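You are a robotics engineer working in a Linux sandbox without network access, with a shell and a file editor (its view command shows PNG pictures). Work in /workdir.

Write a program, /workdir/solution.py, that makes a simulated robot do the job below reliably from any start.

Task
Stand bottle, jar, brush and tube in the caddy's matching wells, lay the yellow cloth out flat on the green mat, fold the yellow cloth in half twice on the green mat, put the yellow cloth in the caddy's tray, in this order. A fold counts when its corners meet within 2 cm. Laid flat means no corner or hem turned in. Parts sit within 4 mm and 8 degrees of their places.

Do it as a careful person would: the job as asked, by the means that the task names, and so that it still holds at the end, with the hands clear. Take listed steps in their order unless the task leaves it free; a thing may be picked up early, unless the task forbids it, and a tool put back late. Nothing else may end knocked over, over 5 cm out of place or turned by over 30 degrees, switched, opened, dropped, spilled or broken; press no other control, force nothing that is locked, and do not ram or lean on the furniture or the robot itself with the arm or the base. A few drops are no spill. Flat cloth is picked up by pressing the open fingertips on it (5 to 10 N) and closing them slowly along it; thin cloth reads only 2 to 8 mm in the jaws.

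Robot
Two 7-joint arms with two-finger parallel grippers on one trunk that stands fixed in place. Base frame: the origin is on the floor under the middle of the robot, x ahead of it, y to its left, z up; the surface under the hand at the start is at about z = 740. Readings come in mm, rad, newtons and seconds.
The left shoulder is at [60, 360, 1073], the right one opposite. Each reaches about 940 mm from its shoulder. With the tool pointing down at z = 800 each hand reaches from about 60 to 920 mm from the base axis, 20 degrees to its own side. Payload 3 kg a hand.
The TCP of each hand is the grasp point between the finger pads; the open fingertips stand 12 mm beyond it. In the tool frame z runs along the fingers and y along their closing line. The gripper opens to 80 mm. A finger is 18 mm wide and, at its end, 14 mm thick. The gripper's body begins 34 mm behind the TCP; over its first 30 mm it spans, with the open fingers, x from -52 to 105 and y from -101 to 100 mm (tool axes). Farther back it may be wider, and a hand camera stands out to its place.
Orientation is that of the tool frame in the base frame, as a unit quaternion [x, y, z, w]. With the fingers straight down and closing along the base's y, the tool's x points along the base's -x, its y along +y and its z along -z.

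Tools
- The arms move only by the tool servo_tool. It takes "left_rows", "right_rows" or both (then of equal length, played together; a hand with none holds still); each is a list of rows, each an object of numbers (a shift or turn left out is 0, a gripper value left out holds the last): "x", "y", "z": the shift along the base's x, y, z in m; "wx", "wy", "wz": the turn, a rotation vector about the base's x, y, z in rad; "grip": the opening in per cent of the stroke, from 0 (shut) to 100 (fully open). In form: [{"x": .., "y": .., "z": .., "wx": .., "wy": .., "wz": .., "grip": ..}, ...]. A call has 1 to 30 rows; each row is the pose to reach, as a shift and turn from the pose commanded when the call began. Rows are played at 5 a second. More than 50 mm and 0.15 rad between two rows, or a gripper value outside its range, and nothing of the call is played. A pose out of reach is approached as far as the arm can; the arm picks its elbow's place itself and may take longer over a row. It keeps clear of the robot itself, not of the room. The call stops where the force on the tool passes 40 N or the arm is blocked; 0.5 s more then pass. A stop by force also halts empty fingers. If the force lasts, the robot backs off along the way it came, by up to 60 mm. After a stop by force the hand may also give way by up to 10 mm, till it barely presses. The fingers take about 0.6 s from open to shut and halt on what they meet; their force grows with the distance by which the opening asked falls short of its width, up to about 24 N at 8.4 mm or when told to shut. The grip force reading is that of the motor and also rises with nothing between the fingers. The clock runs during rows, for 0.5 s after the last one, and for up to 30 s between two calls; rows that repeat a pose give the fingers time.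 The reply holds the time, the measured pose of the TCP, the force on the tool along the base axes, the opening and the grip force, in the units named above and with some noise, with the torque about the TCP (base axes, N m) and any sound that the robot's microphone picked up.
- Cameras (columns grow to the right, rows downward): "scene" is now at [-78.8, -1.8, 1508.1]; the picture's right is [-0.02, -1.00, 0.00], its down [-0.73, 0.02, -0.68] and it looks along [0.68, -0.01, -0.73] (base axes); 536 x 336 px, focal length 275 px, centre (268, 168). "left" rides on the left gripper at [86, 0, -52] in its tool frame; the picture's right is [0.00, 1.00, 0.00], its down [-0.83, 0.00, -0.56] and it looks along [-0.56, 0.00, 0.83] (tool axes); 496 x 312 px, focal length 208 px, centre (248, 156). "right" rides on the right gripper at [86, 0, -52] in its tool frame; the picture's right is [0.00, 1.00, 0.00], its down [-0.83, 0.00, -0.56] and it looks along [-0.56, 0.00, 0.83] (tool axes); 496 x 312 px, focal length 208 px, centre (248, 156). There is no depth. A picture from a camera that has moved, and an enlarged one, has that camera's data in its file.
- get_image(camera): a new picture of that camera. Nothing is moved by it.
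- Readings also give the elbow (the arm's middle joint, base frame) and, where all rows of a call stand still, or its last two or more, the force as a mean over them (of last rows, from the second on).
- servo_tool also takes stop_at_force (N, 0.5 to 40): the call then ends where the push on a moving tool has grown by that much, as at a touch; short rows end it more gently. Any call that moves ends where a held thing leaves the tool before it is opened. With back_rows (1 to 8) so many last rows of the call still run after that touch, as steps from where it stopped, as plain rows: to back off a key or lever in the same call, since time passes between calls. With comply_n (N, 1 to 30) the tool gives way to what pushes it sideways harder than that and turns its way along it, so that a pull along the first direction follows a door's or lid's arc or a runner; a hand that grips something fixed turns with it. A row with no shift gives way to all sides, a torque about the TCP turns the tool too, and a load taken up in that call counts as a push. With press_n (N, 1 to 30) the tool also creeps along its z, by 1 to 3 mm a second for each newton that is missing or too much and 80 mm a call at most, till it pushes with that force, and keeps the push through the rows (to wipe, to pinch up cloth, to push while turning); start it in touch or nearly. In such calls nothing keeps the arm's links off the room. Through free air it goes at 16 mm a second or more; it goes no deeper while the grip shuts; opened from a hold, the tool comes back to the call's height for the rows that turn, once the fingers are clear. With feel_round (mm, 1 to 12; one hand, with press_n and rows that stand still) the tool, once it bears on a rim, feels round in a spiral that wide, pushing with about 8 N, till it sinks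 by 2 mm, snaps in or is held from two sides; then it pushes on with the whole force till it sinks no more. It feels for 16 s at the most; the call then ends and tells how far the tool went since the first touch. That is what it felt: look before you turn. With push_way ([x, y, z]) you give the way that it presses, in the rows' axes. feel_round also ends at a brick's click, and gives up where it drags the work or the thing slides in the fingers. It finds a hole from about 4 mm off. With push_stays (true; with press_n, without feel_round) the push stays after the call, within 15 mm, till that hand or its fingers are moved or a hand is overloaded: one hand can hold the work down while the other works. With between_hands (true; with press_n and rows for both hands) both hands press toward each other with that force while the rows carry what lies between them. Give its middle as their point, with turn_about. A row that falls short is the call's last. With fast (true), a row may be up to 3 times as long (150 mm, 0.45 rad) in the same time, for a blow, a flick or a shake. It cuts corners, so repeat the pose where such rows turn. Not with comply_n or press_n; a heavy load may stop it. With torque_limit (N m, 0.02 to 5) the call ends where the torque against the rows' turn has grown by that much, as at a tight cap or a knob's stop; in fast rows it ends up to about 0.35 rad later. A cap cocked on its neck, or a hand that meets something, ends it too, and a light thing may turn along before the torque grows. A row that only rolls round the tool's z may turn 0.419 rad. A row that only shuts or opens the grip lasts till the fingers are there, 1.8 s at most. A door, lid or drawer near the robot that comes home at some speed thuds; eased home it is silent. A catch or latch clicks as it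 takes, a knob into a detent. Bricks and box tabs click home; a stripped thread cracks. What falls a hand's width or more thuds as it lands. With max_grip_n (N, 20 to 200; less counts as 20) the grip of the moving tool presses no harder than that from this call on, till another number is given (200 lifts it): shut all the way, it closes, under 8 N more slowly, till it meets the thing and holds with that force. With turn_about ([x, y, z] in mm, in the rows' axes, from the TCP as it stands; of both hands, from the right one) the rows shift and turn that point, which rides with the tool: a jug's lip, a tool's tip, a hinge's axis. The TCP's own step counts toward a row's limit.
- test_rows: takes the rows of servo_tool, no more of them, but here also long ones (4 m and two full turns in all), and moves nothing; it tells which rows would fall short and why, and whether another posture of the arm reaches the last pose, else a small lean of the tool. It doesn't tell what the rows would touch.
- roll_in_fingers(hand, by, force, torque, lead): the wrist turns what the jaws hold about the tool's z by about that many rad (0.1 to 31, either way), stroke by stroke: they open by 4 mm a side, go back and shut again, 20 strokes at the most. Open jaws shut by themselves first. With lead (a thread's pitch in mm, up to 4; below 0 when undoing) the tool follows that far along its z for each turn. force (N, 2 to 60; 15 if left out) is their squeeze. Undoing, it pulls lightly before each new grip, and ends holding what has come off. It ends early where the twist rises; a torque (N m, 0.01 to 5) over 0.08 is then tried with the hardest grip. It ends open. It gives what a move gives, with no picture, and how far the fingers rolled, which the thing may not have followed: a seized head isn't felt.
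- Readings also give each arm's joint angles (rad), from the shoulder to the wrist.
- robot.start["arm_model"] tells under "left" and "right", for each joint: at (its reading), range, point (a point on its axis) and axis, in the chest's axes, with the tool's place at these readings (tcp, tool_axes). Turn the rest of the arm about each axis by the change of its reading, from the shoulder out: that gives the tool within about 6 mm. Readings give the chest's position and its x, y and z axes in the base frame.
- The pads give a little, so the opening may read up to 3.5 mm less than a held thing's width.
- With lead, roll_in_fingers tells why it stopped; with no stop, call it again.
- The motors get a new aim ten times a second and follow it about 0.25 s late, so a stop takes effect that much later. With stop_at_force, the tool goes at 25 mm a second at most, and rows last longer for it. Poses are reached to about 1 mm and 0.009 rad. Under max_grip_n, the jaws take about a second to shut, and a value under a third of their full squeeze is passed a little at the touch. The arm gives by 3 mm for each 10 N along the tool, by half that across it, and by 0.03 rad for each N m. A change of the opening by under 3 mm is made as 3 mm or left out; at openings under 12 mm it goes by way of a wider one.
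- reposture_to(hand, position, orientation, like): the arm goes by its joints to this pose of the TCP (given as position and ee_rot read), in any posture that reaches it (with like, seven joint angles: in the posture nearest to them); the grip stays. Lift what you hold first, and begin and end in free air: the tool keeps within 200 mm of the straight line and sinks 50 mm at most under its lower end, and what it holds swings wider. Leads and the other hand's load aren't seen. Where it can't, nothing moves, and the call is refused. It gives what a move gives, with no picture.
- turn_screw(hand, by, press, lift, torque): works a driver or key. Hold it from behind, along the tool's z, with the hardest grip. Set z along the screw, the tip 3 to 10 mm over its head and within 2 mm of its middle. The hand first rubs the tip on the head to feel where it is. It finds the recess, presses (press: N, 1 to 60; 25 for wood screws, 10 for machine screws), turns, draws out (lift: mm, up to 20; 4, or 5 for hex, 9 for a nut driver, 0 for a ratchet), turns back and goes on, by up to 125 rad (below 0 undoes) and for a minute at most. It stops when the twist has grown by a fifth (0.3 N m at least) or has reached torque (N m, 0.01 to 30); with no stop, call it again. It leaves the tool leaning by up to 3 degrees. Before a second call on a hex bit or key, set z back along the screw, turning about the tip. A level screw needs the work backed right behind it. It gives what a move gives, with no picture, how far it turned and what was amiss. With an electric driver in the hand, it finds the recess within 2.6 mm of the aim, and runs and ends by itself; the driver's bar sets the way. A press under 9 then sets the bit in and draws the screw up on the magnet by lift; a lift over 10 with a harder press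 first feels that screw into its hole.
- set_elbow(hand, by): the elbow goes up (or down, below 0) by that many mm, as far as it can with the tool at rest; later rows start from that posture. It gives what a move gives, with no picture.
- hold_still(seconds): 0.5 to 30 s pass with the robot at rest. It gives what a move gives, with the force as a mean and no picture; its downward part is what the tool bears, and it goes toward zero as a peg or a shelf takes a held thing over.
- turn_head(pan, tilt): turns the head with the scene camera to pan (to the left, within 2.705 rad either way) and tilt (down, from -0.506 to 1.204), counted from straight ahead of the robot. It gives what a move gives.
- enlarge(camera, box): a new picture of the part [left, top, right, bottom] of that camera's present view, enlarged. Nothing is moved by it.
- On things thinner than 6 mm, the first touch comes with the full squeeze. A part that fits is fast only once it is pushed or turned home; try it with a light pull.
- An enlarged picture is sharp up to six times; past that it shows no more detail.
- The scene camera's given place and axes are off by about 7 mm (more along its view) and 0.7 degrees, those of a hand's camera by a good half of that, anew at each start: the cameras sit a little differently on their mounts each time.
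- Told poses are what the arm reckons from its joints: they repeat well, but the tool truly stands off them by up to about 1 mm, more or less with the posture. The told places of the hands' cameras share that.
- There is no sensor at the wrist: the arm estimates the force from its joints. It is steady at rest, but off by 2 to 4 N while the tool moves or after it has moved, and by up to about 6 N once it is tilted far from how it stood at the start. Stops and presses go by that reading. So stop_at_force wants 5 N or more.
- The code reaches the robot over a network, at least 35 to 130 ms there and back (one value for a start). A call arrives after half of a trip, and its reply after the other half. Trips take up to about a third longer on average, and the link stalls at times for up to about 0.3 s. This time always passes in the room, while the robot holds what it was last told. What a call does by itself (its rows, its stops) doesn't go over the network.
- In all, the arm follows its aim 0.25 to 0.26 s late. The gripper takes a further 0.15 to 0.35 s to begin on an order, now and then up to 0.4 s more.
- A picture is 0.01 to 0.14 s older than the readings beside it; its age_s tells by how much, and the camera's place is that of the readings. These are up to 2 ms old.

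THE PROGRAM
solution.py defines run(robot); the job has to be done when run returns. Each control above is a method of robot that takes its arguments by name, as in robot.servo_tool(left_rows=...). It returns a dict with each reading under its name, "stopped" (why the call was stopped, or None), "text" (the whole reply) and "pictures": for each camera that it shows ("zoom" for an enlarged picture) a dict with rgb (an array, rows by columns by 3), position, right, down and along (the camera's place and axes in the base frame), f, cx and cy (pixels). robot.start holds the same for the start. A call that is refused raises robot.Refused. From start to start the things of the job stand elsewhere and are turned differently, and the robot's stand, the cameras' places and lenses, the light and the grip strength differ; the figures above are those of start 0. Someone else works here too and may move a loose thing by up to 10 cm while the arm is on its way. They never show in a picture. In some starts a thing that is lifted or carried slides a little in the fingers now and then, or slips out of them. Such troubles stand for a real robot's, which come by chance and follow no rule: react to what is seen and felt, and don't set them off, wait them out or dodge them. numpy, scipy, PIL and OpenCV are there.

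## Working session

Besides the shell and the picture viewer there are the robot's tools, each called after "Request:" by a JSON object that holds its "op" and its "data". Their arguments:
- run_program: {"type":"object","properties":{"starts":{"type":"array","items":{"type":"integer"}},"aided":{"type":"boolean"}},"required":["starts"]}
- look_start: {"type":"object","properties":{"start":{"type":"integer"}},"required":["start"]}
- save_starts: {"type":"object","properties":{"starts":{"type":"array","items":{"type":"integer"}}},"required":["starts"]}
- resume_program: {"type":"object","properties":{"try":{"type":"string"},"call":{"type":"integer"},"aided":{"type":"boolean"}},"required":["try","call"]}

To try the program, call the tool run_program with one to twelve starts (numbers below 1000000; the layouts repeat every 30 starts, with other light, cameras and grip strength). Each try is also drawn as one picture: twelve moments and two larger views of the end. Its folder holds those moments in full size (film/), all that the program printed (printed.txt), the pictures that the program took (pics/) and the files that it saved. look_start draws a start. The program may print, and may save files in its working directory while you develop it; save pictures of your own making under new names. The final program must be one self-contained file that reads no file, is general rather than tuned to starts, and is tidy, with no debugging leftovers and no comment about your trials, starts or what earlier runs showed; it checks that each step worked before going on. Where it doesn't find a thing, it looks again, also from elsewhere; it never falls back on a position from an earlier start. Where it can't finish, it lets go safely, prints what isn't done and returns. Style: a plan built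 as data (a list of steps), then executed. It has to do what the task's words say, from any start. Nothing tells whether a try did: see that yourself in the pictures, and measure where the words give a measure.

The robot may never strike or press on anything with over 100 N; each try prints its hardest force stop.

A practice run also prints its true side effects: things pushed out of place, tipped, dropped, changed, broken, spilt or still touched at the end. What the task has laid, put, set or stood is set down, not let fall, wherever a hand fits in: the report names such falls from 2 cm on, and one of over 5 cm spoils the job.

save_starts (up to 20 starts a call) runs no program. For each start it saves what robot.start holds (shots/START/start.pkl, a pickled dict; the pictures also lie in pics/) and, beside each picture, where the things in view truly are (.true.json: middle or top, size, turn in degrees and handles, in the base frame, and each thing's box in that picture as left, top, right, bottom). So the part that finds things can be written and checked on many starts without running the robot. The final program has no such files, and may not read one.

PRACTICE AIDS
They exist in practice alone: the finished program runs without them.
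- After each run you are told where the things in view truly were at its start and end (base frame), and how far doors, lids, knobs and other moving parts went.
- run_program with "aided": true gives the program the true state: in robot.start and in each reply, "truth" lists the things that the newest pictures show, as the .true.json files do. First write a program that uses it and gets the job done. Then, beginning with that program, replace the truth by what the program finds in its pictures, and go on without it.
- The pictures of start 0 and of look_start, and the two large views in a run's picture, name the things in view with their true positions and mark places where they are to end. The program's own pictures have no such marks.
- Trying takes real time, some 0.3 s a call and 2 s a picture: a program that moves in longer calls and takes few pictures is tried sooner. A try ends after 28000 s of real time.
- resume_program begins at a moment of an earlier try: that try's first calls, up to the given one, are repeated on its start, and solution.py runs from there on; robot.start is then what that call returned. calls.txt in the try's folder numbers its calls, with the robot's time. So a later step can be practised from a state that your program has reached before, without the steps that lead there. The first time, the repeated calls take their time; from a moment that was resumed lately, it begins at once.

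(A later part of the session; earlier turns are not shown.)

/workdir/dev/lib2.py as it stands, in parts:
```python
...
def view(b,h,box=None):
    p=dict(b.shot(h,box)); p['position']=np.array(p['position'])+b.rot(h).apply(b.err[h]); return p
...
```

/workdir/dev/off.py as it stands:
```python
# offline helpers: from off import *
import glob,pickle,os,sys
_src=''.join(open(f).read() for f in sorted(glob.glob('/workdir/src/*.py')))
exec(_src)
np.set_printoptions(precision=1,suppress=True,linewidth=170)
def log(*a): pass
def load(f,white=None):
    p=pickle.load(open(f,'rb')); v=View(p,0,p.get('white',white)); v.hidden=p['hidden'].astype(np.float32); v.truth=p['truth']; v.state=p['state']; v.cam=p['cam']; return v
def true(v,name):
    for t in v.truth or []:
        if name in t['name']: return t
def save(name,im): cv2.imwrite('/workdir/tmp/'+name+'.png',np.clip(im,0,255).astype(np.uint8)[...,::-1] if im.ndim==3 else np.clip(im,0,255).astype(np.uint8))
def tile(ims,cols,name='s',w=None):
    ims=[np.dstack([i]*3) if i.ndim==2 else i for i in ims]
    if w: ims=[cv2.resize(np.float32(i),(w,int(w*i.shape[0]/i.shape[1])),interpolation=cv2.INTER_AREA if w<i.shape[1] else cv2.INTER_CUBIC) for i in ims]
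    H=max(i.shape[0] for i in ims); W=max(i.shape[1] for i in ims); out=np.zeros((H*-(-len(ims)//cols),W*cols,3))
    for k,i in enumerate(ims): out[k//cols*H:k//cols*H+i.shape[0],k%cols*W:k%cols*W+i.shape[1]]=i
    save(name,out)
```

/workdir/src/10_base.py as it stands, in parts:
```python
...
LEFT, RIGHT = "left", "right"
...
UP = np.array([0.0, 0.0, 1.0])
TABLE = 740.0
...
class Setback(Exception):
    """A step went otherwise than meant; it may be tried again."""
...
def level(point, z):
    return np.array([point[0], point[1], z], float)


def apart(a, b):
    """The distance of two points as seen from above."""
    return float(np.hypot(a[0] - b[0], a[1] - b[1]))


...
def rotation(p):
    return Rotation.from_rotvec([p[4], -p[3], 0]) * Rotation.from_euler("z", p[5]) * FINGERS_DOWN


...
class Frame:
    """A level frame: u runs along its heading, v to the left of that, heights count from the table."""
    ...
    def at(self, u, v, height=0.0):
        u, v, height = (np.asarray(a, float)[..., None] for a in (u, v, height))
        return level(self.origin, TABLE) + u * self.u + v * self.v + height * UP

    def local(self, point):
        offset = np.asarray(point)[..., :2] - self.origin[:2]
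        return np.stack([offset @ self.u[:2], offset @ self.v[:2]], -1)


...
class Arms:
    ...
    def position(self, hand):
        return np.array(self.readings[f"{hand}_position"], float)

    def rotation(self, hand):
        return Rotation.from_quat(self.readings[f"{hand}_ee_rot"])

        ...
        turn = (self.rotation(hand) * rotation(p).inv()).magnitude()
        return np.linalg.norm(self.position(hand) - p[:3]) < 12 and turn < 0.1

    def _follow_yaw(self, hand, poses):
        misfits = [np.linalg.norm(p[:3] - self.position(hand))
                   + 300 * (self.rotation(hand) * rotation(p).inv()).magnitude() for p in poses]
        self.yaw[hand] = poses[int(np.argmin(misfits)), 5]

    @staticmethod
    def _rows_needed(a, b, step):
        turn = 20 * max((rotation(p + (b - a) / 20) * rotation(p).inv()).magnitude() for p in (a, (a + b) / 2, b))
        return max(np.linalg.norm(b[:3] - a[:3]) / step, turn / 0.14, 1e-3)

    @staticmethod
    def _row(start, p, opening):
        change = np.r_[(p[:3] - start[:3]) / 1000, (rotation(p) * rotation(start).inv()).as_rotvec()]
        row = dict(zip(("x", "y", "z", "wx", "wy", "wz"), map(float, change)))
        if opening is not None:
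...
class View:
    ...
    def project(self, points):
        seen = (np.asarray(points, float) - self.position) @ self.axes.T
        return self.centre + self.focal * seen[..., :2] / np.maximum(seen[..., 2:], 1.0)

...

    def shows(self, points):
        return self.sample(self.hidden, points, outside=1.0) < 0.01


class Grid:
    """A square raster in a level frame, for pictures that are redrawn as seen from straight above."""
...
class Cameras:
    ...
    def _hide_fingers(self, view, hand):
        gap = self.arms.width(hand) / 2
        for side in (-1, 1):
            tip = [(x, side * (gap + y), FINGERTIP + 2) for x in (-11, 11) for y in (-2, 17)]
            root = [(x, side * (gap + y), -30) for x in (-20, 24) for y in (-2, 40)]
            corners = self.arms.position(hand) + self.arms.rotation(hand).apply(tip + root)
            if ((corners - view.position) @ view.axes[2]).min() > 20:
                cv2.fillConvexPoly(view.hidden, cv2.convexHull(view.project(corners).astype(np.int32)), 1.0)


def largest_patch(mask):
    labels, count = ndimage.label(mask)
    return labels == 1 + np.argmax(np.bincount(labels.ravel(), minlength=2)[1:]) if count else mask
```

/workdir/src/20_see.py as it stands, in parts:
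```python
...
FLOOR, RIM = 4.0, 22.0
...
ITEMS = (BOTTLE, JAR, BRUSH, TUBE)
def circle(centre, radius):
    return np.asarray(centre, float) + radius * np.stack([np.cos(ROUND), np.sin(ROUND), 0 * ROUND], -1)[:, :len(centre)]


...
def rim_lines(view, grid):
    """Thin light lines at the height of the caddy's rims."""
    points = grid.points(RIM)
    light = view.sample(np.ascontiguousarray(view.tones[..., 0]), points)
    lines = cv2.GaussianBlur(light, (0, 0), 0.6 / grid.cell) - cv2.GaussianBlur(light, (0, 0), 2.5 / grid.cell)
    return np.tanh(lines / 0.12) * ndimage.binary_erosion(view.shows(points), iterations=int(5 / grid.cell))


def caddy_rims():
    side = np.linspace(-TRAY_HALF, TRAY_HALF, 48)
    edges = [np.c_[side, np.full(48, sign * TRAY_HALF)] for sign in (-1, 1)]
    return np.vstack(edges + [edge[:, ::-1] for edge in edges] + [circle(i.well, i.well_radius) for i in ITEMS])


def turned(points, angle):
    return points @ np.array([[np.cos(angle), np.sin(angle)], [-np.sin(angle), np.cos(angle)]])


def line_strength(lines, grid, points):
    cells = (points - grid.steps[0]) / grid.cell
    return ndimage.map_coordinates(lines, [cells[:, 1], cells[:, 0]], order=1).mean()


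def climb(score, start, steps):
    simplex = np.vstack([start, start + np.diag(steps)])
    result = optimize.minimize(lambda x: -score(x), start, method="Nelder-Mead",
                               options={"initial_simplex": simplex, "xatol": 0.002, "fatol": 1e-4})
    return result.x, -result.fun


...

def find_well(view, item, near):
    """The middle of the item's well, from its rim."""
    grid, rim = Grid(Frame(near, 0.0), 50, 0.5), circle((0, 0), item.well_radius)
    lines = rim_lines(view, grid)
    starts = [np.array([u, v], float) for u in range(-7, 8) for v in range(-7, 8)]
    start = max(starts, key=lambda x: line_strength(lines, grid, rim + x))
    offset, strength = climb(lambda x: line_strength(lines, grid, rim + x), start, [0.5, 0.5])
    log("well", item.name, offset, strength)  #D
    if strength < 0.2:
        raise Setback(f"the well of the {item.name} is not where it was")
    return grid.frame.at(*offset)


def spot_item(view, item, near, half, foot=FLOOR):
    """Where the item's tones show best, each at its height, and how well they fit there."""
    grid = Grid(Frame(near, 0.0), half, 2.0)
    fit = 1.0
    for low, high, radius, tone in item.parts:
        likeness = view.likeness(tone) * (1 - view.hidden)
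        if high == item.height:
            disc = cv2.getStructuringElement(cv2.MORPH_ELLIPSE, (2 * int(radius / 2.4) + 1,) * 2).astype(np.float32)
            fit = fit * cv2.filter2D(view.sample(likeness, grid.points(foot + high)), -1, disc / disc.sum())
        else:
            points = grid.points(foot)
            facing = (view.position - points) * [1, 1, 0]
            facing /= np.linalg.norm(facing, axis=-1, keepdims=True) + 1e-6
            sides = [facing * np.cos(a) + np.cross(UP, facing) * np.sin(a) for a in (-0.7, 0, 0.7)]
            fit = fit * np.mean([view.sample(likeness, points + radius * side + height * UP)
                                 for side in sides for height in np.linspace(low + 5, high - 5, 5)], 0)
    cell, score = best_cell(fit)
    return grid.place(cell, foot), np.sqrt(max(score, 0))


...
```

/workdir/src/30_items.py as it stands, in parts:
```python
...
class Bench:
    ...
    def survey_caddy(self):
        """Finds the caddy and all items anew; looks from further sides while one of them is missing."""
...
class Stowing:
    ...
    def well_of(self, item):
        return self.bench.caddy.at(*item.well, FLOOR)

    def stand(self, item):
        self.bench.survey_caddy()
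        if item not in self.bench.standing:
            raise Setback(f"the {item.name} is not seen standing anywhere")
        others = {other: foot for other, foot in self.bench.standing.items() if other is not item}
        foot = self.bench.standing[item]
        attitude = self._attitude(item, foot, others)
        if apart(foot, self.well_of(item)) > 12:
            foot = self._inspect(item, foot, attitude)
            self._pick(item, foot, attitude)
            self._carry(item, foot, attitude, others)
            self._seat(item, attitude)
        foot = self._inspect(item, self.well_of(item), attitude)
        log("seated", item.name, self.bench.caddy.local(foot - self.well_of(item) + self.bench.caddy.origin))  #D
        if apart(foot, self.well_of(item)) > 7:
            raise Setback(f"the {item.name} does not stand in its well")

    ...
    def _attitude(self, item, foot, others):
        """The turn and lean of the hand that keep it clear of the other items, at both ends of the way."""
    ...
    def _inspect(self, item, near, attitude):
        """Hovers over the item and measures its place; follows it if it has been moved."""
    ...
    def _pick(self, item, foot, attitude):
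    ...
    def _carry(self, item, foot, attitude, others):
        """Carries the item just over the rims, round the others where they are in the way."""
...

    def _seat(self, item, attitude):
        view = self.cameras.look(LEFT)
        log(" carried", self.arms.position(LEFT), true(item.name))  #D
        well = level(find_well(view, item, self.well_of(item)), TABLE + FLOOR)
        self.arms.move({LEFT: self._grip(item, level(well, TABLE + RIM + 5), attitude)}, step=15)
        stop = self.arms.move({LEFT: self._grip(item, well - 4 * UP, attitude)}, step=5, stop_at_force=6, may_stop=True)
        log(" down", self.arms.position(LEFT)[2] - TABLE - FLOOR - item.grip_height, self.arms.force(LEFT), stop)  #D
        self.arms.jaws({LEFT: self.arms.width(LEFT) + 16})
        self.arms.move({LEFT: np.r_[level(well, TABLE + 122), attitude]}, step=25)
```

```bash
cd /workdir; cat runs/016_start0/log.txt | cut -c1-170; for s in 1 2 8; do echo; grep -E "SETB|STOP|TEXT|seated|down|grip|well" runs/016_start$s/log.txt | cut -c1-110| tr '\n' ';'; done
```

```text
error right [-7.6, -1.2, 2.5] [41.1, 42.7]
mat [829.5, -187.5, 740.0] -45.0 [310.4, 185.3]
error left [-0.2, -0.7, 6.3] [44.4, 44.4]
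caddy -7.88 22.1 5.5 0.84
caddy 0.2 -0.63 5.5 0.86
 spot bottle [-55.0, 49.7] 0.48
 spot jar [52.2, -49.7] 0.78
 spot brush [-48.3, -56.4] 0.75
 spot tube [46.8, 49.3] 0.75
attitude bottle 10.0 [0.0, -0.0, -0.8]
 hover bottle [2.0, -4.0, 0.0] 0.77
 fit [477.8, 151.8, 744.0] {'centre': [477.0, 152.0, 788.0], 'tilt': 0, 'yaw': -45.0}
 grip 35.2 24.0
 way [[477.8, 151.8, 769.0], [525.1, 240.3, 769.0]]
 carried [526.0, 240.7, 828.0] {'centre': [526.0, 240.0, 813.0], 'tilt': 1, 'yaw': -45.0}
well bottle [-1.1, 0.5] 0.36
STOP 24.7 stopped in row 6 (left hand): the force on the tool changed by as much as was asked; the c
 down -0.3 [0.9, -1.8, -0.2] stopped in row 6 (left hand): the force on the tool changed by as much as was asked; the commanded pose now lies on the row's line, as far al
 hover bottle [2.0, -2.0, 0.0] 0.62
 fit [524.7, 239.9, 744.0] {'centre': [524.0, 240.0, 788.0], 'tilt': 0, 'yaw': -45.0}
seated bottle [-0.0, -0.6]
caddy -0.21 0.09 5.5 0.76
 spot bottle [-84.1, 147.5] 0.69
 spot jar [50.7, -48.3] 0.79
 spot brush [-48.4, -56.3] 0.77
 spot tube [45.5, 50.7] 0.79
attitude jar 8.41 [-0.0, 0.3, -1.6]
 hover jar [-2.0, -2.0, 0.0] 0.63
 fit [481.2, 7.9, 744.0] {'centre': [481.0, 7.0, 765.0], 'tilt': 0, 'yaw': -45.0}
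 grip 43.6 23.9
 way [[481.2, 7.9, 769.0], [492.1, 110.9, 769.0], [570.0, 195.6, 769.0]]
 carried [570.6, 195.8, 808.4] {'centre': [570.0, 194.0, 789.0], 'tilt': 0, 'yaw': -45.0}
well jar [0.9, 0.1] 0.38
STOP 43.1 stopped in row 6 (left hand): the force on the tool changed by as much as was asked; the c
 down 0.9 [1.0, -2.2, -1.6] stopped in row 6 (left hand): the force on the tool changed by as much as was asked; the commanded pose now lies on the row's line, as far alo
 hover jar [2.0, -2.0, 0.0] 0.59
 fit [572.0, 194.4, 744.0] {'centre': [571.0, 194.0, 765.0], 'tilt': 0, 'yaw': -45.0}
seated jar [2.3, 0.6]
caddy 0.39 -0.0 5.5 0.71
 spot bottle [-84.0, 147.6] 0.69
 spot jar [-16.1, 147.2] 0.43
 spot brush [-48.4, -56.3] 0.81
 spot tube [45.5, 50.6] 0.77
attitude brush 9.96 [0.0, -0.0, -0.8]
 hover brush [0.0, 0.0, 0.0] 0.64
 fit [407.6, 73.9, 744.0] {'centre': [407.0, 74.0, 783.0], 'tilt': 0, 'yaw': -45.0}
 grip 26.4 24.1
 way [[407.6, 73.9, 769.0], [613.5, 152.9, 769.0]]
 carried [613.3, 152.7, 816.5] {'centre': [613.0, 152.0, 809.0], 'tilt': 0, 'yaw': -45.0}
well brush [-0.5, -1.0] 0.32
STOP 60.7 stopped in row 6 (left hand): the force on the tool changed by as much as was asked; the c
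 down -0.1 [1.3, 1.0, -0.7] stopped in row 6 (left hand): the force on the tool changed by as much as was asked; the commanded pose now lies on the row's line, as far alo
 hover brush [2.0, -4.0, 0.0] 0.47
 fit [616.3, 148.1, 744.0] {'centre': [612.0, 152.0, 783.0], 'tilt': 0, 'yaw': -45.0}
seated brush [5.4, -1.4]
caddy -0.32 -0.05 5.5 0.6
 spot bottle [-82.9, 148.8] 0.71
 spot jar [-16.4, 147.1] 0.49
 spot brush [43.0, 146.9] 0.62
 spot tube [45.4, 50.7] 0.78
attitude tube 10.0 [0.0, -0.0, -0.8]
 hover tube [-2.0, -2.0, 0.0] 0.5
 fit [548.1, 81.4, 744.0] {'centre': [548.0, 81.0, 778.0], 'tilt': 0, 'yaw': -45.0}
 grip 21.0 24.1
 way [[548.1, 81.4, 769.0], [648.1, 118.1, 769.0]]
 carried [648.2, 117.6, 826.2] {'centre': [649.0, 117.0, 804.0], 'tilt': 0, 'yaw': -45.0}
well tube [4.0, 4.9] 0.25
STOP 76.2 stopped in row 3 (left hand): the force on the tool changed by as much as was asked; the c
 down 15.9 [2.0, -0.6, -1.5] stopped in row 3 (left hand): the force on the tool changed by as much as was asked; the commanded pose now lies on the row's line, as far al
 hover tube [-42.0, -20.0, 0.0] 0.18
SETBACK 79.3 the tube is no longer where it stood
caddy -0.74 0.29 5.5 0.54
 spot bottle [-81.0, 147.6] 0.7
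 spot jar [-16.0, 147.2] 0.5
 spot brush [43.4, 144.0] 0.59
 spot tube [44.6, -93.6] 0.09
caddy 3.1 -1.3 5.5 0.49
 spot bottle [-85.6, 143.2] 0.56
 spot jar [57.1, 124.2] 0.36
 spot brush [43.1, 141.2] 0.7
 spot tube [91.1, 138.2] 0.42
attitude tube 10.0 [0.0, -0.0, -0.8]
 hover tube [-42.0, -18.0, 0.0] 0.18
SETBACK 90.8 the tube is no longer where it stood
caddy -2.43 1.2 5.51 0.57
 spot bottle [-83.6, 147.8] 0.72
 spot jar [-15.7, 147.2] 0.48
 spot brush [45.1, 145.3] 0.6
 spot tube [-45.2, 168.7] 0.09
caddy 2.3 -1.43 5.5 0.48
 spot bottle [-85.6, 143.2] 0.55
 spot jar [55.7, 122.8] 0.35
 spot brush [43.1, 141.2] 0.7
 spot tube [91.2, 138.2] 0.42
attitude tube 10.0 [0.0, -0.0, -0.8]
 hover tube [-42.0, -18.0, 0.0] 0.19
SETBACK 102.5 the tube is no longer where it stood

 grip 35.2 24.0;well bottle [6.7, -7.5] 0.38;STOP 23.9 stopped in row 3 (left hand): the force on the tool changed by as much as was asked; the c; down 15.8 [0.4, 0.8, 0.7] stopped in row 3 (left hand): the force on the tool changed by as much as was asked;SETBACK 27.5 the bottle is no longer where it stood;SETBACK 38.6 the bottle is no longer where it stood;SETBACK 49.9 the bottle is no longer where it stood; grip 43.6 24.1;well jar [2.5, 0.1] 0.48;STOP 69.4 stopped in row 6 (left hand): the force on the tool changed by as much as was asked; the c; down -0.1 [0.1, 0.8, -1.1] stopped in row 6 (left hand): the force on the tool changed by as much as was aske;seated jar [3.4, 1.7]; grip 26.4 23.4;well brush [1.7, -6.6] 0.29;STOP 92.3 stopped in row 3 (left hand): the force on the tool changed by as much as was asked; the c; down 15.8 [0.4, -1.2, 0.1] stopped in row 3 (left hand): the force on the tool changed by as much as was aske;seated brush [7.3, 2.3];SETBACK 95.6 the brush does not stand in its well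;seated brush [7.1, -0.2];SETBACK 106.1 the brush does not stand in its well;seated brush [7.3, 2.3];SETBACK 117.6 the brush does not stand in its well; grip 21.2 24.1;well tube [-4.1, -5.2] 0.29;STOP 136.3 stopped in row 3 (left hand): the force on the tool changed by as much as was asked; the c; down 16.0 [1.9, 0.5, 0.4] stopped in row 3 (left hand): the force on the tool changed by as much as was asked;SETBACK 140.0 the tube is no longer where it stood;SETBACK 152.6 the tube is no longer where it stood; grip 0.0 19.4;SETBACK 167.6 the jaws did not close on the tube;
 grip 35.1 41.4;STOP 21.7 stopped in row 5 (left hand): the held thing left the tool; the commanded pose is now the ;SETBACK 21.7 stopped in row 5 (left hand): the held thing left the tool; the commanded pose is now the measure;
 grip 35.0 43.5;well bottle [-0.1, 1.1] 0.46;STOP 24.2 stopped in row 6 (left hand): the force on the tool changed by as much as was asked; the c; down 0.0 [-0.9, 0.3, 1.7] stopped in row 6 (left hand): the force on the tool changed by as much as was asked;seated bottle [-0.0, 1.7]; grip 43.4 43.4;well jar [2.2, 0.3] 0.34;STOP 42.5 stopped in row 6 (left hand): the force on the tool changed by as much as was asked; the c; down 0.2 [-3.1, 0.6, 0.2] stopped in row 6 (left hand): the force on the tool changed by as much as was asked;seated jar [3.1, 2.0]; grip 25.8 44.2;well brush [2.6, 0.6] 0.49;STOP 60.2 stopped in row 6 (left hand): the force on the tool changed by as much as was asked; the c; down 0.3 [-1.9, 0.7, -0.3] stopped in row 6 (left hand): the force on the tool changed by as much as was aske;seated brush [5.4, 0.9]; grip 20.7 43.9;well tube [-2.2, -7.4] 0.36;STOP 76.0 stopped in row 4 (left hand): the force on the tool changed by as much as was asked; the c; down 16.2 [-1.5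, -0.4, -0.7] stopped in row 4 (left hand): the force on the tool changed by as much as was as;SETBACK 79.5 the tube is no longer where it stood;SETBACK 90.9 the tube is no longer where it stood;SETBACK 102.3 the tube is no longer where it stood;
```

```bash
cd /workdir
python - <<'E'
s=open('src/10_base.py').read()
s=s.replace('''    def shows(self, points):''','''    def hide(self, points):
        """Marks what lies behind the hull of the points as not shown."""
        if ((points - self.position) @ self.axes[2]).min() > 20:
            cv2.fillConvexPoly(self.hidden, cv2.convexHull(self.project(points).astype(np.int32)), 1.0)

    def shows(self, points):''')
a=s.index("            corners = self.arms.position(hand) + self.arms.rotation(hand).apply(tip + root)"); b=s.index("def largest_patch")
s=s[:a]+"            view.hide(self.arms.position(hand) + self.arms.rotation(hand).apply(tip + root))\n\n\n"+s[b:]
open('src/10_base.py','w').write(s)
s=open('src/20_see.py').read()
a=s.index("def find_well"); b=s.index("def spot_item")
s=s[:a]+'''def find_well(view, item, caddy, standing):
    """The middle of the item's well, from the rims around it that the standing items leave in sight."""
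    for other, foot in standing.items():
        view.hide(np.vstack([circle(foot + h * UP, radius + 1) for *ends, radius, _ in other.parts for h in ends]))
    grid = Grid(Frame(caddy.at(*item.well), caddy.angle), 130, 0.5)
    lines = rim_lines(view, grid)
    rims = caddy_rims() - item.well
    rims = rims[np.linalg.norm(rims, axis=1) < 105]
    shown = view.shows(grid.frame.at(*rims.T[:, None], RIM)).mean()
    start = max((np.array([u, v, 0.0]) for u in range(-8, 9) for v in range(-8, 9)),
                key=lambda x: line_strength(lines, grid, rims + x[:2]))
    fit, strength = climb(lambda x: line_strength(lines, grid, turned(rims, x[2]) + x[:2]), start, [0.5, 0.5, 0.01])
    log("well", item.name, fit, strength, shown)  #D
    if strength < 0.25 * shown:
        raise Setback(f"the well of the {item.name} is not where it was")
    return grid.frame.at(*fit[:2], FLOOR)


'''+s[b:]
s=s.replace("ndimage.binary_erosion(view.shows(points), iterations=int(5 / grid.cell))","ndimage.binary_erosion(view.shows(points), iterations=int(3 / grid.cell))")
open('src/20_see.py','w').write(s)
s=open('src/30_items.py').read()
a=s.index("        attitude = self._attitude(item, foot, others)\n        if apart"); b=s.index("    @staticmethod\n    def _opening")
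s=s[:a]+'''        if apart(foot, self.well_of(item)) > 9:
            attitude = self._attitude(item, foot, others)
            foot = self._inspect(item, foot, attitude)
            self._pick(item, foot, attitude)
            self._carry(item, foot, attitude, others)
            self._seat(item, attitude, others)

    def check(self, item):
        self.bench.survey_caddy()
        if item not in self.bench.standing or apart(self.bench.standing[item], self.well_of(item)) > 9:
            raise Setback(f"the {item.name} does not stand in its well")

'''+s[b:]
s=s.replace("def _seat(self, item, attitude):","def _seat(self, item, attitude, others):").replace("well = level(find_well(view, item, self.well_of(item)), TABLE + FLOOR)","well = find_well(view, item, self.bench.caddy, {**others, item: self.arms.position(LEFT) - item.grip_height * UP})")
open('src/30_items.py','w').write(s)
E
cd dev; python - <<'E'
from off import *
import off
for s in (0,1,8):
    F=sorted(glob.glob(f'../runs/016_start{s}/views/*.pkl')); print(s,end=' ')
    for f in F:
        v=load(f)
        if v.cam=='left' and 10<v.state['left_gripper_width']<50 and v.state['left_grip_force']>10:
            cad=Frame(np.array(true(load(F[0]),"tray")['top']),-np.pi/4); P=np.array(v.state['left_position'])
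            it=min(ITEMS,key=lambda i:apart(cad.at(*i.well),P)); st={i:level(true(v,i.name)['centre'],744) for i in ITEMS if true(v,i.name) and i is not it}; st[it]=P-it.grip_height*UP
            off.log=lambda *a: print(np.round(a[3],2),np.round(a[4],2),end=' ')
            w=find_well(v,it,Frame(cad.at(2,-2),cad.angle),st); print(it.name,cad.local(w)-it.well,end=' | ')
    print()
E
```

```text
0 0.3 0.4 bottle [-1.5  0.3] | 0.1 0.19 jar [0.5 2. ] | 0.24 0.35 brush [-0.6  0. ] | 0.24 0.39 tube [-1.1  0.9] | 
1 0.27 0.41 bottle [-1.1 -0.6] | 0.28 0.46 jar [-0.2 -0.9] | 0.23 0.35 brush [-0.5 -0.5] | 0.26 0.43 tube [-1.6 -1. ] | 
8 0.31 0.39 bottle [-0.9  0.5] | 0.1 0.18 jar [2.  1.6] | 0.19 0.31 brush [0.6 1.5] | 0.31 0.42 tube [-1.   0.9] | 
```

```bash
cd /workdir && ls -la . src dev && wc -l src/* && cat src/10_base.py
```

```text
.:
total 84
drwxr-xr-x 10 agent agent  4096 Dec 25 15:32 .
drwxr-xr-x 22 root  root   4096 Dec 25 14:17 ..
drwxr-xr-x  2 agent agent  4096 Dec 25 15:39 __pycache__
drwxr-xr-x  2 agent agent  4096 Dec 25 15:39 dev
drwxr-xr-x  2 agent agent  4096 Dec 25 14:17 pics
drwxr-xr-x 48 agent agent  4096 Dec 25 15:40 runs
drwxr-xr-x 32 agent agent  4096 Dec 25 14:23 shots
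-rw-r--r--  1 agent agent 37252 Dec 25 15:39 solution.py
drwxr-xr-x  2 agent agent  4096 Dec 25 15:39 src
drwxr-xr-x  3 agent agent  4096 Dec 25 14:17 start0
drwxr-xr-x  2 agent agent  4096 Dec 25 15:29 tmp

dev:
total 72
drwxr-xr-x  2 agent agent 4096 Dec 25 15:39 .
drwxr-xr-x 10 agent agent 4096 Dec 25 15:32 ..
-rw-r--r--  1 agent agent 4737 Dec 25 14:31 base0.py
-rwxr-xr-x  1 agent agent  276 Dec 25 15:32 build.sh
-rw-r--r--  1 agent agent 2070 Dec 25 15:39 dbg.py
-rw-r--r--  1 agent agent  958 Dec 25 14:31 ids.py
-rw-r--r--  1 agent agent 2388 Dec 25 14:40 ik.py
-rwxr-xr-x  1 agent agent  110 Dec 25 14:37 last.sh
-rw-r--r--  1 agent agent 8799 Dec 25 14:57 lib1.py
-rw-r--r--  1 agent agent 1768 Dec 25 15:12 lib2.py
-rw-r--r--  1 agent agent 1152 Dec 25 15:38 off.py
-rw-r--r--  1 agent agent 1219 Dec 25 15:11 pads.py
-rw-r--r--  1 agent agent  696 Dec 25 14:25 sheet.py
-rw-r--r--  1 agent agent 1185 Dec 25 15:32 x_data.py
-rw-r--r--  1 agent agent  401 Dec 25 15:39 x_items.py

src:
total 48
drwxr-xr-x  2 agent agent  4096 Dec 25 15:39 .
drwxr-xr-x 10 agent agent  4096 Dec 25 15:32 ..
-rw-r--r--  1 agent agent 14536 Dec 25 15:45 10_base.py
-rw-r--r--  1 agent agent  9252 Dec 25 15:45 20_see.py
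-rw-r--r--  1 agent agent 10533 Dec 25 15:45 30_items.py
  350 src/10_base.py
  192 src/20_see.py
  212 src/30_items.py
  754 total
"""Stands four things in a caddy's wells, then spreads a cloth on a mat, folds it twice and lays it in the tray.

Lengths are in mm and angles in rad, in the base frame. A pose is (x, y, z, lean x, lean y, yaw): the fingers
point down, are turned by the yaw (0: closing along y, camera towards the robot) and then lean that way.
"""
from dataclasses import dataclass
from functools import cached_property

import cv2
import numpy as np
from scipy import ndimage, optimize
from scipy.spatial.transform import Rotation

LEFT, RIGHT = "left", "right"
HANDS = (LEFT, RIGHT)
UP = np.array([0.0, 0.0, 1.0])
TABLE = 740.0
FINGERTIP = 12.0
STROKE = 80.0
SHOULDER = {LEFT: np.array([60.0, 360.0, 1073.0]), RIGHT: np.array([60.0, -360.0, 1073.0])}
PARKING = {LEFT: (450.0, 400.0, 1050.0), RIGHT: (480.0, -450.0, 1050.0)}
YAW_RANGE = {LEFT: (-3.45, 1.9), RIGHT: (-1.9, 3.45)}
FINGERS_DOWN = Rotation.from_quat([0, 1, 0, 0])


class Setback(Exception):
    """A step went otherwise than meant; it may be tried again."""


# ---------------------------------------------------------------- geometry

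def unit(vector):
    return np.asarray(vector, float) / np.linalg.norm(vector)


def heading(vector):
    return float(np.arctan2(vector[1], vector[0]))


def towards(angle):
    return np.array([np.cos(angle), np.sin(angle), 0.0])


def wrapped(angle):
    return (angle + np.pi) % (2 * np.pi) - np.pi


def level(point, z):
    return np.array([point[0], point[1], z], float)


def apart(a, b):
    """The distance of two points as seen from above."""
    return float(np.hypot(a[0] - b[0], a[1] - b[1]))


def pose(point, yaw, lean=0.0, lean_heading=0.0):
    return np.r_[point, lean * towards(lean_heading)[:2], yaw]


def shifted(p, shift):
    return np.r_[p[:3] + shift, p[3:]]


def rotation(p):
    return Rotation.from_rotvec([p[4], -p[3], 0]) * Rotation.from_euler("z", p[5]) * FINGERS_DOWN


def bearing(hand, point):
    return heading(np.asarray(point)[:2] - SHOULDER[hand][:2])


def within_reach(hand, p):
    """The wrist lies 207 mm behind the TCP and 88 mm to its side, at most 700 mm from the shoulder."""
    axis = rotation(p).apply(UP)
    arm = p[:3] - 207 * axis - SHOULDER[hand]
    along = arm @ axis
    return np.hypot(np.linalg.norm(arm - along * axis) - 88, along) < 700


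def leaning(hand, point, yaw, least=0.0, most=1.35, lean_heading=None):
    """The most upright pose in which the hand reaches the point."""
    if lean_heading is None:
        lean_heading = bearing(hand, point)
    for lean in np.arange(least, most + 1e-6, 0.03):
        p = pose(point, yaw, lean, lean_heading)
        if within_reach(hand, p):
            return p
    raise Setback(f"a place is beyond the reach of the {hand} hand")


def yaw_choices(hand, point, yaw, period=2 * np.pi):
    """The turns that equal the yaw up to the period and that the wrist can make at this point."""
    low, high = bearing(hand, point) + np.array(YAW_RANGE[hand])
    return [y for y in yaw + period * np.arange(-5, 6) if low <= y <= high]


@dataclass
class Frame:
    """A level frame: u runs along its heading, v to the left of that, heights count from the table."""
    origin: np.ndarray
    angle: float

    @property
    def u(self):
        return towards(self.angle)

    @property
    def v(self):
        return towards(self.angle + np.pi / 2)

    def at(self, u, v, height=0.0):
        u, v, height = (np.asarray(a, float)[..., None] for a in (u, v, height))
        return level(self.origin, TABLE) + u * self.u + v * self.v + height * UP

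    def local(self, point):
        offset = np.asarray(point)[..., :2] - self.origin[:2]
        return np.stack([offset @ self.u[:2], offset @ self.v[:2]], -1)


# ---------------------------------------------------------------- arms

class Arms:
    """Moves the hands along paths of poses and keeps the newest readings."""

    def __init__(self, robot):
        self.robot = robot
        self.readings = robot.start
        self.yaw = {hand: 0.0 for hand in HANDS}
        self.grip_limit = 200

    def position(self, hand):
        return np.array(self.readings[f"{hand}_position"], float)

    def rotation(self, hand):
        return Rotation.from_quat(self.readings[f"{hand}_ee_rot"])

    def width(self, hand):
        return self.readings[f"{hand}_gripper_width"]

    def squeeze(self, hand):
        return self.readings[f"{hand}_grip_force"]

    def force(self, hand):
        return np.array(self.readings[f"{hand}_wrist_force"], float)

    def holds(self, hand):
        return self.width(hand) > 0.7 and self.squeeze(hand) > 2

    def pose(self, hand):
        axis = self.rotation(hand).apply(UP)
        p = pose(self.position(hand), 0.0, np.arccos(np.clip(-axis[2], -1, 1)), heading(axis))
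        upright = Rotation.from_rotvec([-p[4], p[3], 0]) * self.rotation(hand) * FINGERS_DOWN.inv()
        p[5] = self.yaw[hand] + wrapped(upright.as_rotvec()[2] - self.yaw[hand])
        return p

    def play(self, rows, **options):
        """One call of servo_tool; gives the reason of a stop, or None."""
        self.readings = self.robot.servo_tool(**{f"{hand}_rows": r for hand, r in rows.items()}, **options)
        trace(self, rows, options)  #D
        return self.readings["stopped"]

    def jaws(self, openings, **options):
        """Goes through the openings (mm; one or a list for each hand) without moving the arms."""
        return self.play({hand: [{"grip": float(100 * w / STROKE)} for w in np.atleast_1d(widths)]
                          for hand, widths in openings.items()}, **options)

    def rest(self, seconds):
        self.readings = self.robot.hold_still(seconds=seconds)

    def move(self, paths, step=45.0, gently=False, dwell=0, opening=None, may_stop=False, **options):
        """Leads each hand through its poses, by at most step mm a row. Gives the reason of a stop, or None."""
        ways = {hand: np.vstack([self.pose(hand), np.atleast_2d(path)]) for hand, path in paths.items()}
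        costs = np.max([[self._rows_needed(a, b, step) for a, b in zip(way, way[1:])] for way in ways.values()], 0)
        marks = np.r_[0, np.cumsum(costs)]
        count = int(np.ceil(marks[-1])) + (3 if gently else 0)
        speeds = np.minimum(np.minimum(np.arange(count) + 1, count - np.arange(count)), 4 if gently else 1)
        times = marks[-1] * np.r_[0, np.cumsum(speeds) / speeds.sum(), [1] * dwell]
        samples = {hand: np.stack([np.interp(times, marks, column) for column in way.T], 1)
                   for hand, way in ways.items()}
        stop = None
        for first in range(0, len(times) - 1, 30):
            rows = {hand: [self._row(poses[first], p, (opening or {}).get(hand)) for p in poses[first + 1:first + 31]]
                    for hand, poses in samples.items()}
            stop = self.play(rows, **options)
            for hand, poses in samples.items():
                self._follow_yaw(hand, poses[first:first + 31])
            if stop or not all(self._is_at(hand, poses[first:first + 31][-1]) for hand, poses in samples.items()):
                if stop and may_stop:
                    return stop
                raise Setback(stop or "an arm fell short of its aim")
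        return stop

    def shift(self, hands, shift, **options):
        return self.move({hand: shifted(self.pose(hand), shift) for hand in hands}, **options)

    def _is_at(self, hand, p):
        turn = (self.rotation(hand) * rotation(p).inv()).magnitude()
        return np.linalg.norm(self.position(hand) - p[:3]) < 12 and turn < 0.1

    def _follow_yaw(self, hand, poses):
        misfits = [np.linalg.norm(p[:3] - self.position(hand))
                   + 300 * (self.rotation(hand) * rotation(p).inv()).magnitude() for p in poses]
        self.yaw[hand] = poses[int(np.argmin(misfits)), 5]

    @staticmethod
    def _rows_needed(a, b, step):
        turn = 20 * max((rotation(p + (b - a) / 20) * rotation(p).inv()).magnitude() for p in (a, (a + b) / 2, b))
        return max(np.linalg.norm(b[:3] - a[:3]) / step, turn / 0.14, 1e-3)

    @staticmethod
    def _row(start, p, opening):
        change = np.r_[(p[:3] - start[:3]) / 1000, (rotation(p) * rotation(start).inv()).as_rotvec()]
        row = dict(zip(("x", "y", "z", "wx", "wy", "wz"), map(float, change)))
        if opening is not None:
            row["grip"] = float(100 * opening / STROKE)
        return row


# ---------------------------------------------------------------- pictures

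class View:
    """A picture with its camera."""

    def __init__(self, picture, shift=0.0, white=None):
        self.rgb = np.asarray(picture["rgb"], np.float32)
        self.white = self._brightest_tone() if white is None else white
        self.position = np.array(picture["position"], float) + shift
        self.axes = np.array([picture["right"], picture["down"], picture["along"]], float)
        self.focal = picture["f"]
        self.centre = np.array([picture["cx"], picture["cy"]], float)
        self.hidden = np.zeros(self.rgb.shape[:2], np.float32)

    def _brightest_tone(self):
        light = self.rgb.sum(2)
        low, high = np.percentile(light, [85, 97])
        return np.median(self.rgb[(light >= low) & (light <= high)], 0)

    @cached_property
    def tones(self):
        """Logarithms, against white, of each pixel's lightness, of red over green and of blue over green."""
        r, g, b = np.moveaxis(np.log((cv2.GaussianBlur(self.rgb, (0, 0), 0.6) + 6) / (self.white + 6)), -1, 0)
        return np.dstack([(r + g + b) / 3, r - g, b - g]).astype(np.float32)

    def likeness(self, tone):
        """How well each pixel fits a tone, from 0 to 1."""
        middle, spread = np.array(tone, np.float32)
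        return np.exp(-0.5 * (((self.tones - middle) / spread) ** 2).sum(2))

    def project(self, points):
        seen = (np.asarray(points, float) - self.position) @ self.axes.T
        return self.centre + self.focal * seen[..., :2] / np.maximum(seen[..., 2:], 1.0)

    def rays(self, pixels):
        slopes = (np.asarray(pixels, float) - self.centre) / self.focal
        return np.concatenate([slopes, np.ones_like(slopes[..., :1])], -1) @ self.axes

    def on_level(self, pixels, z):
        rays = self.rays(pixels)
        return self.position + rays * (z - self.position[2]) / rays[..., 2:]

    def sample(self, image, points, outside=0.0):
        """The image's values where a grid of points shows in it."""
        pixels = (self.project(points) - 0.5).astype(np.float32)
        return cv2.remap(image, pixels[..., 0], pixels[..., 1], cv2.INTER_LINEAR, borderValue=(outside,) * 4)

    def hide(self, points):
        """Marks what lies behind the hull of the points as not shown."""
        if ((points - self.position) @ self.axes[2]).min() > 20:
            cv2.fillConvexPoly(self.hidden, cv2.convexHull(self.project(points).astype(np.int32)), 1.0)

    def shows(self, points):
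        return self.sample(self.hidden, points, outside=1.0) < 0.01


class Grid:
    """A square raster in a level frame, for pictures that are redrawn as seen from straight above."""

    def __init__(self, frame, half, cell):
        self.frame, self.cell = frame, cell
        self.steps = np.arange(-half, half + cell / 2, cell)

    def points(self, height):
        return self.frame.at(*np.meshgrid(self.steps, self.steps), height)

    def place(self, column_row, height=0.0):
        u, v = np.moveaxis(self.steps[0] + self.cell * np.asarray(column_row, float), -1, 0)
        return self.frame.at(u, v, height)


class Cameras:
    """Takes pictures, and corrects each hand camera's place by where it sees the finger pads."""

    PADS_APART = 94.0
    PADS_MIDDLE = np.array([-2.6, 0.2, 3.6])

    def __init__(self, arms):
        self.arms = arms
        self.error = {hand: np.zeros(3) for hand in HANDS}
        self.white = {}

    def look(self, camera, around=None):
        """A picture; enlarged to the given points, if there are any."""
        shift = self.arms.rotation(camera).apply(self.error[camera]) if camera in HANDS else 0.0
        view = View(self.arms.robot.get_image(camera=camera)["pictures"][camera], shift, self.white.get(camera))
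        if around is not None:
            pixels, size = view.project(around), view.rgb.shape[1::-1]
            box = np.r_[np.clip(pixels.min(0), 0, np.subtract(size, 20)), np.clip(pixels.max(0), 20, size)]
            reply = self.arms.robot.enlarge(camera=camera, box=[int(b) for b in box])
            view = View(reply["pictures"]["zoom"], shift, view.white)
        for hand in HANDS:
            self._hide_fingers(view, hand)
        keep(self.arms, camera, view)  #D
        return view

    def calibrate(self, hand):
        """The jaws have to be open, before a ground that is lighter than the pads, with the table in view."""
        self.error[hand] = np.zeros(3)
        self.white.pop(hand, None)
        view = self.look(hand)
        light = cv2.GaussianBlur(view.rgb.max(2), (0, 0), 0.7)
        middles, areas = [], []
        for left, right in ((95, 200), (296, 400)):
            part = light[190:305, left:right]
            dark = ndimage.binary_opening(part < 1.3 * np.percentile(part, 5) + 22, np.ones((3, 3)))
            rows, columns = np.nonzero(largest_patch(dark))
            middles.append([columns.mean() + left + 0.5, rows.mean() + 190.5])
            areas.append(len(rows))
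        rays = view.rays(middles)
        seen = view.position + rays.mean(0) * self.PADS_APART / np.linalg.norm(rays[0] - rays[1])
        error = self.PADS_MIDDLE - self.arms.rotation(hand).inv().apply(seen - self.arms.position(hand))
        shapes = np.array(areas) / (middles[1][0] - middles[0][0]) ** 2
        log("error", hand, error, shapes * 1000)  #D
        if np.linalg.norm(error) > 22 or shapes.min() < 0.034 or shapes.max() > 0.05:
            raise Setback(f"the {hand} camera does not show the finger pads clearly")
        self.error[hand], self.white[hand] = error, view.white

    def _hide_fingers(self, view, hand):
        gap = self.arms.width(hand) / 2
        for side in (-1, 1):
            tip = [(x, side * (gap + y), FINGERTIP + 2) for x in (-11, 11) for y in (-2, 17)]
            root = [(x, side * (gap + y), -30) for x in (-20, 24) for y in (-2, 40)]
            view.hide(self.arms.position(hand) + self.arms.rotation(hand).apply(tip + root))


def largest_patch(mask):
    labels, count = ndimage.label(mask)
    return labels == 1 + np.argmax(np.bincount(labels.ravel(), minlength=2)[1:]) if count else mask
```

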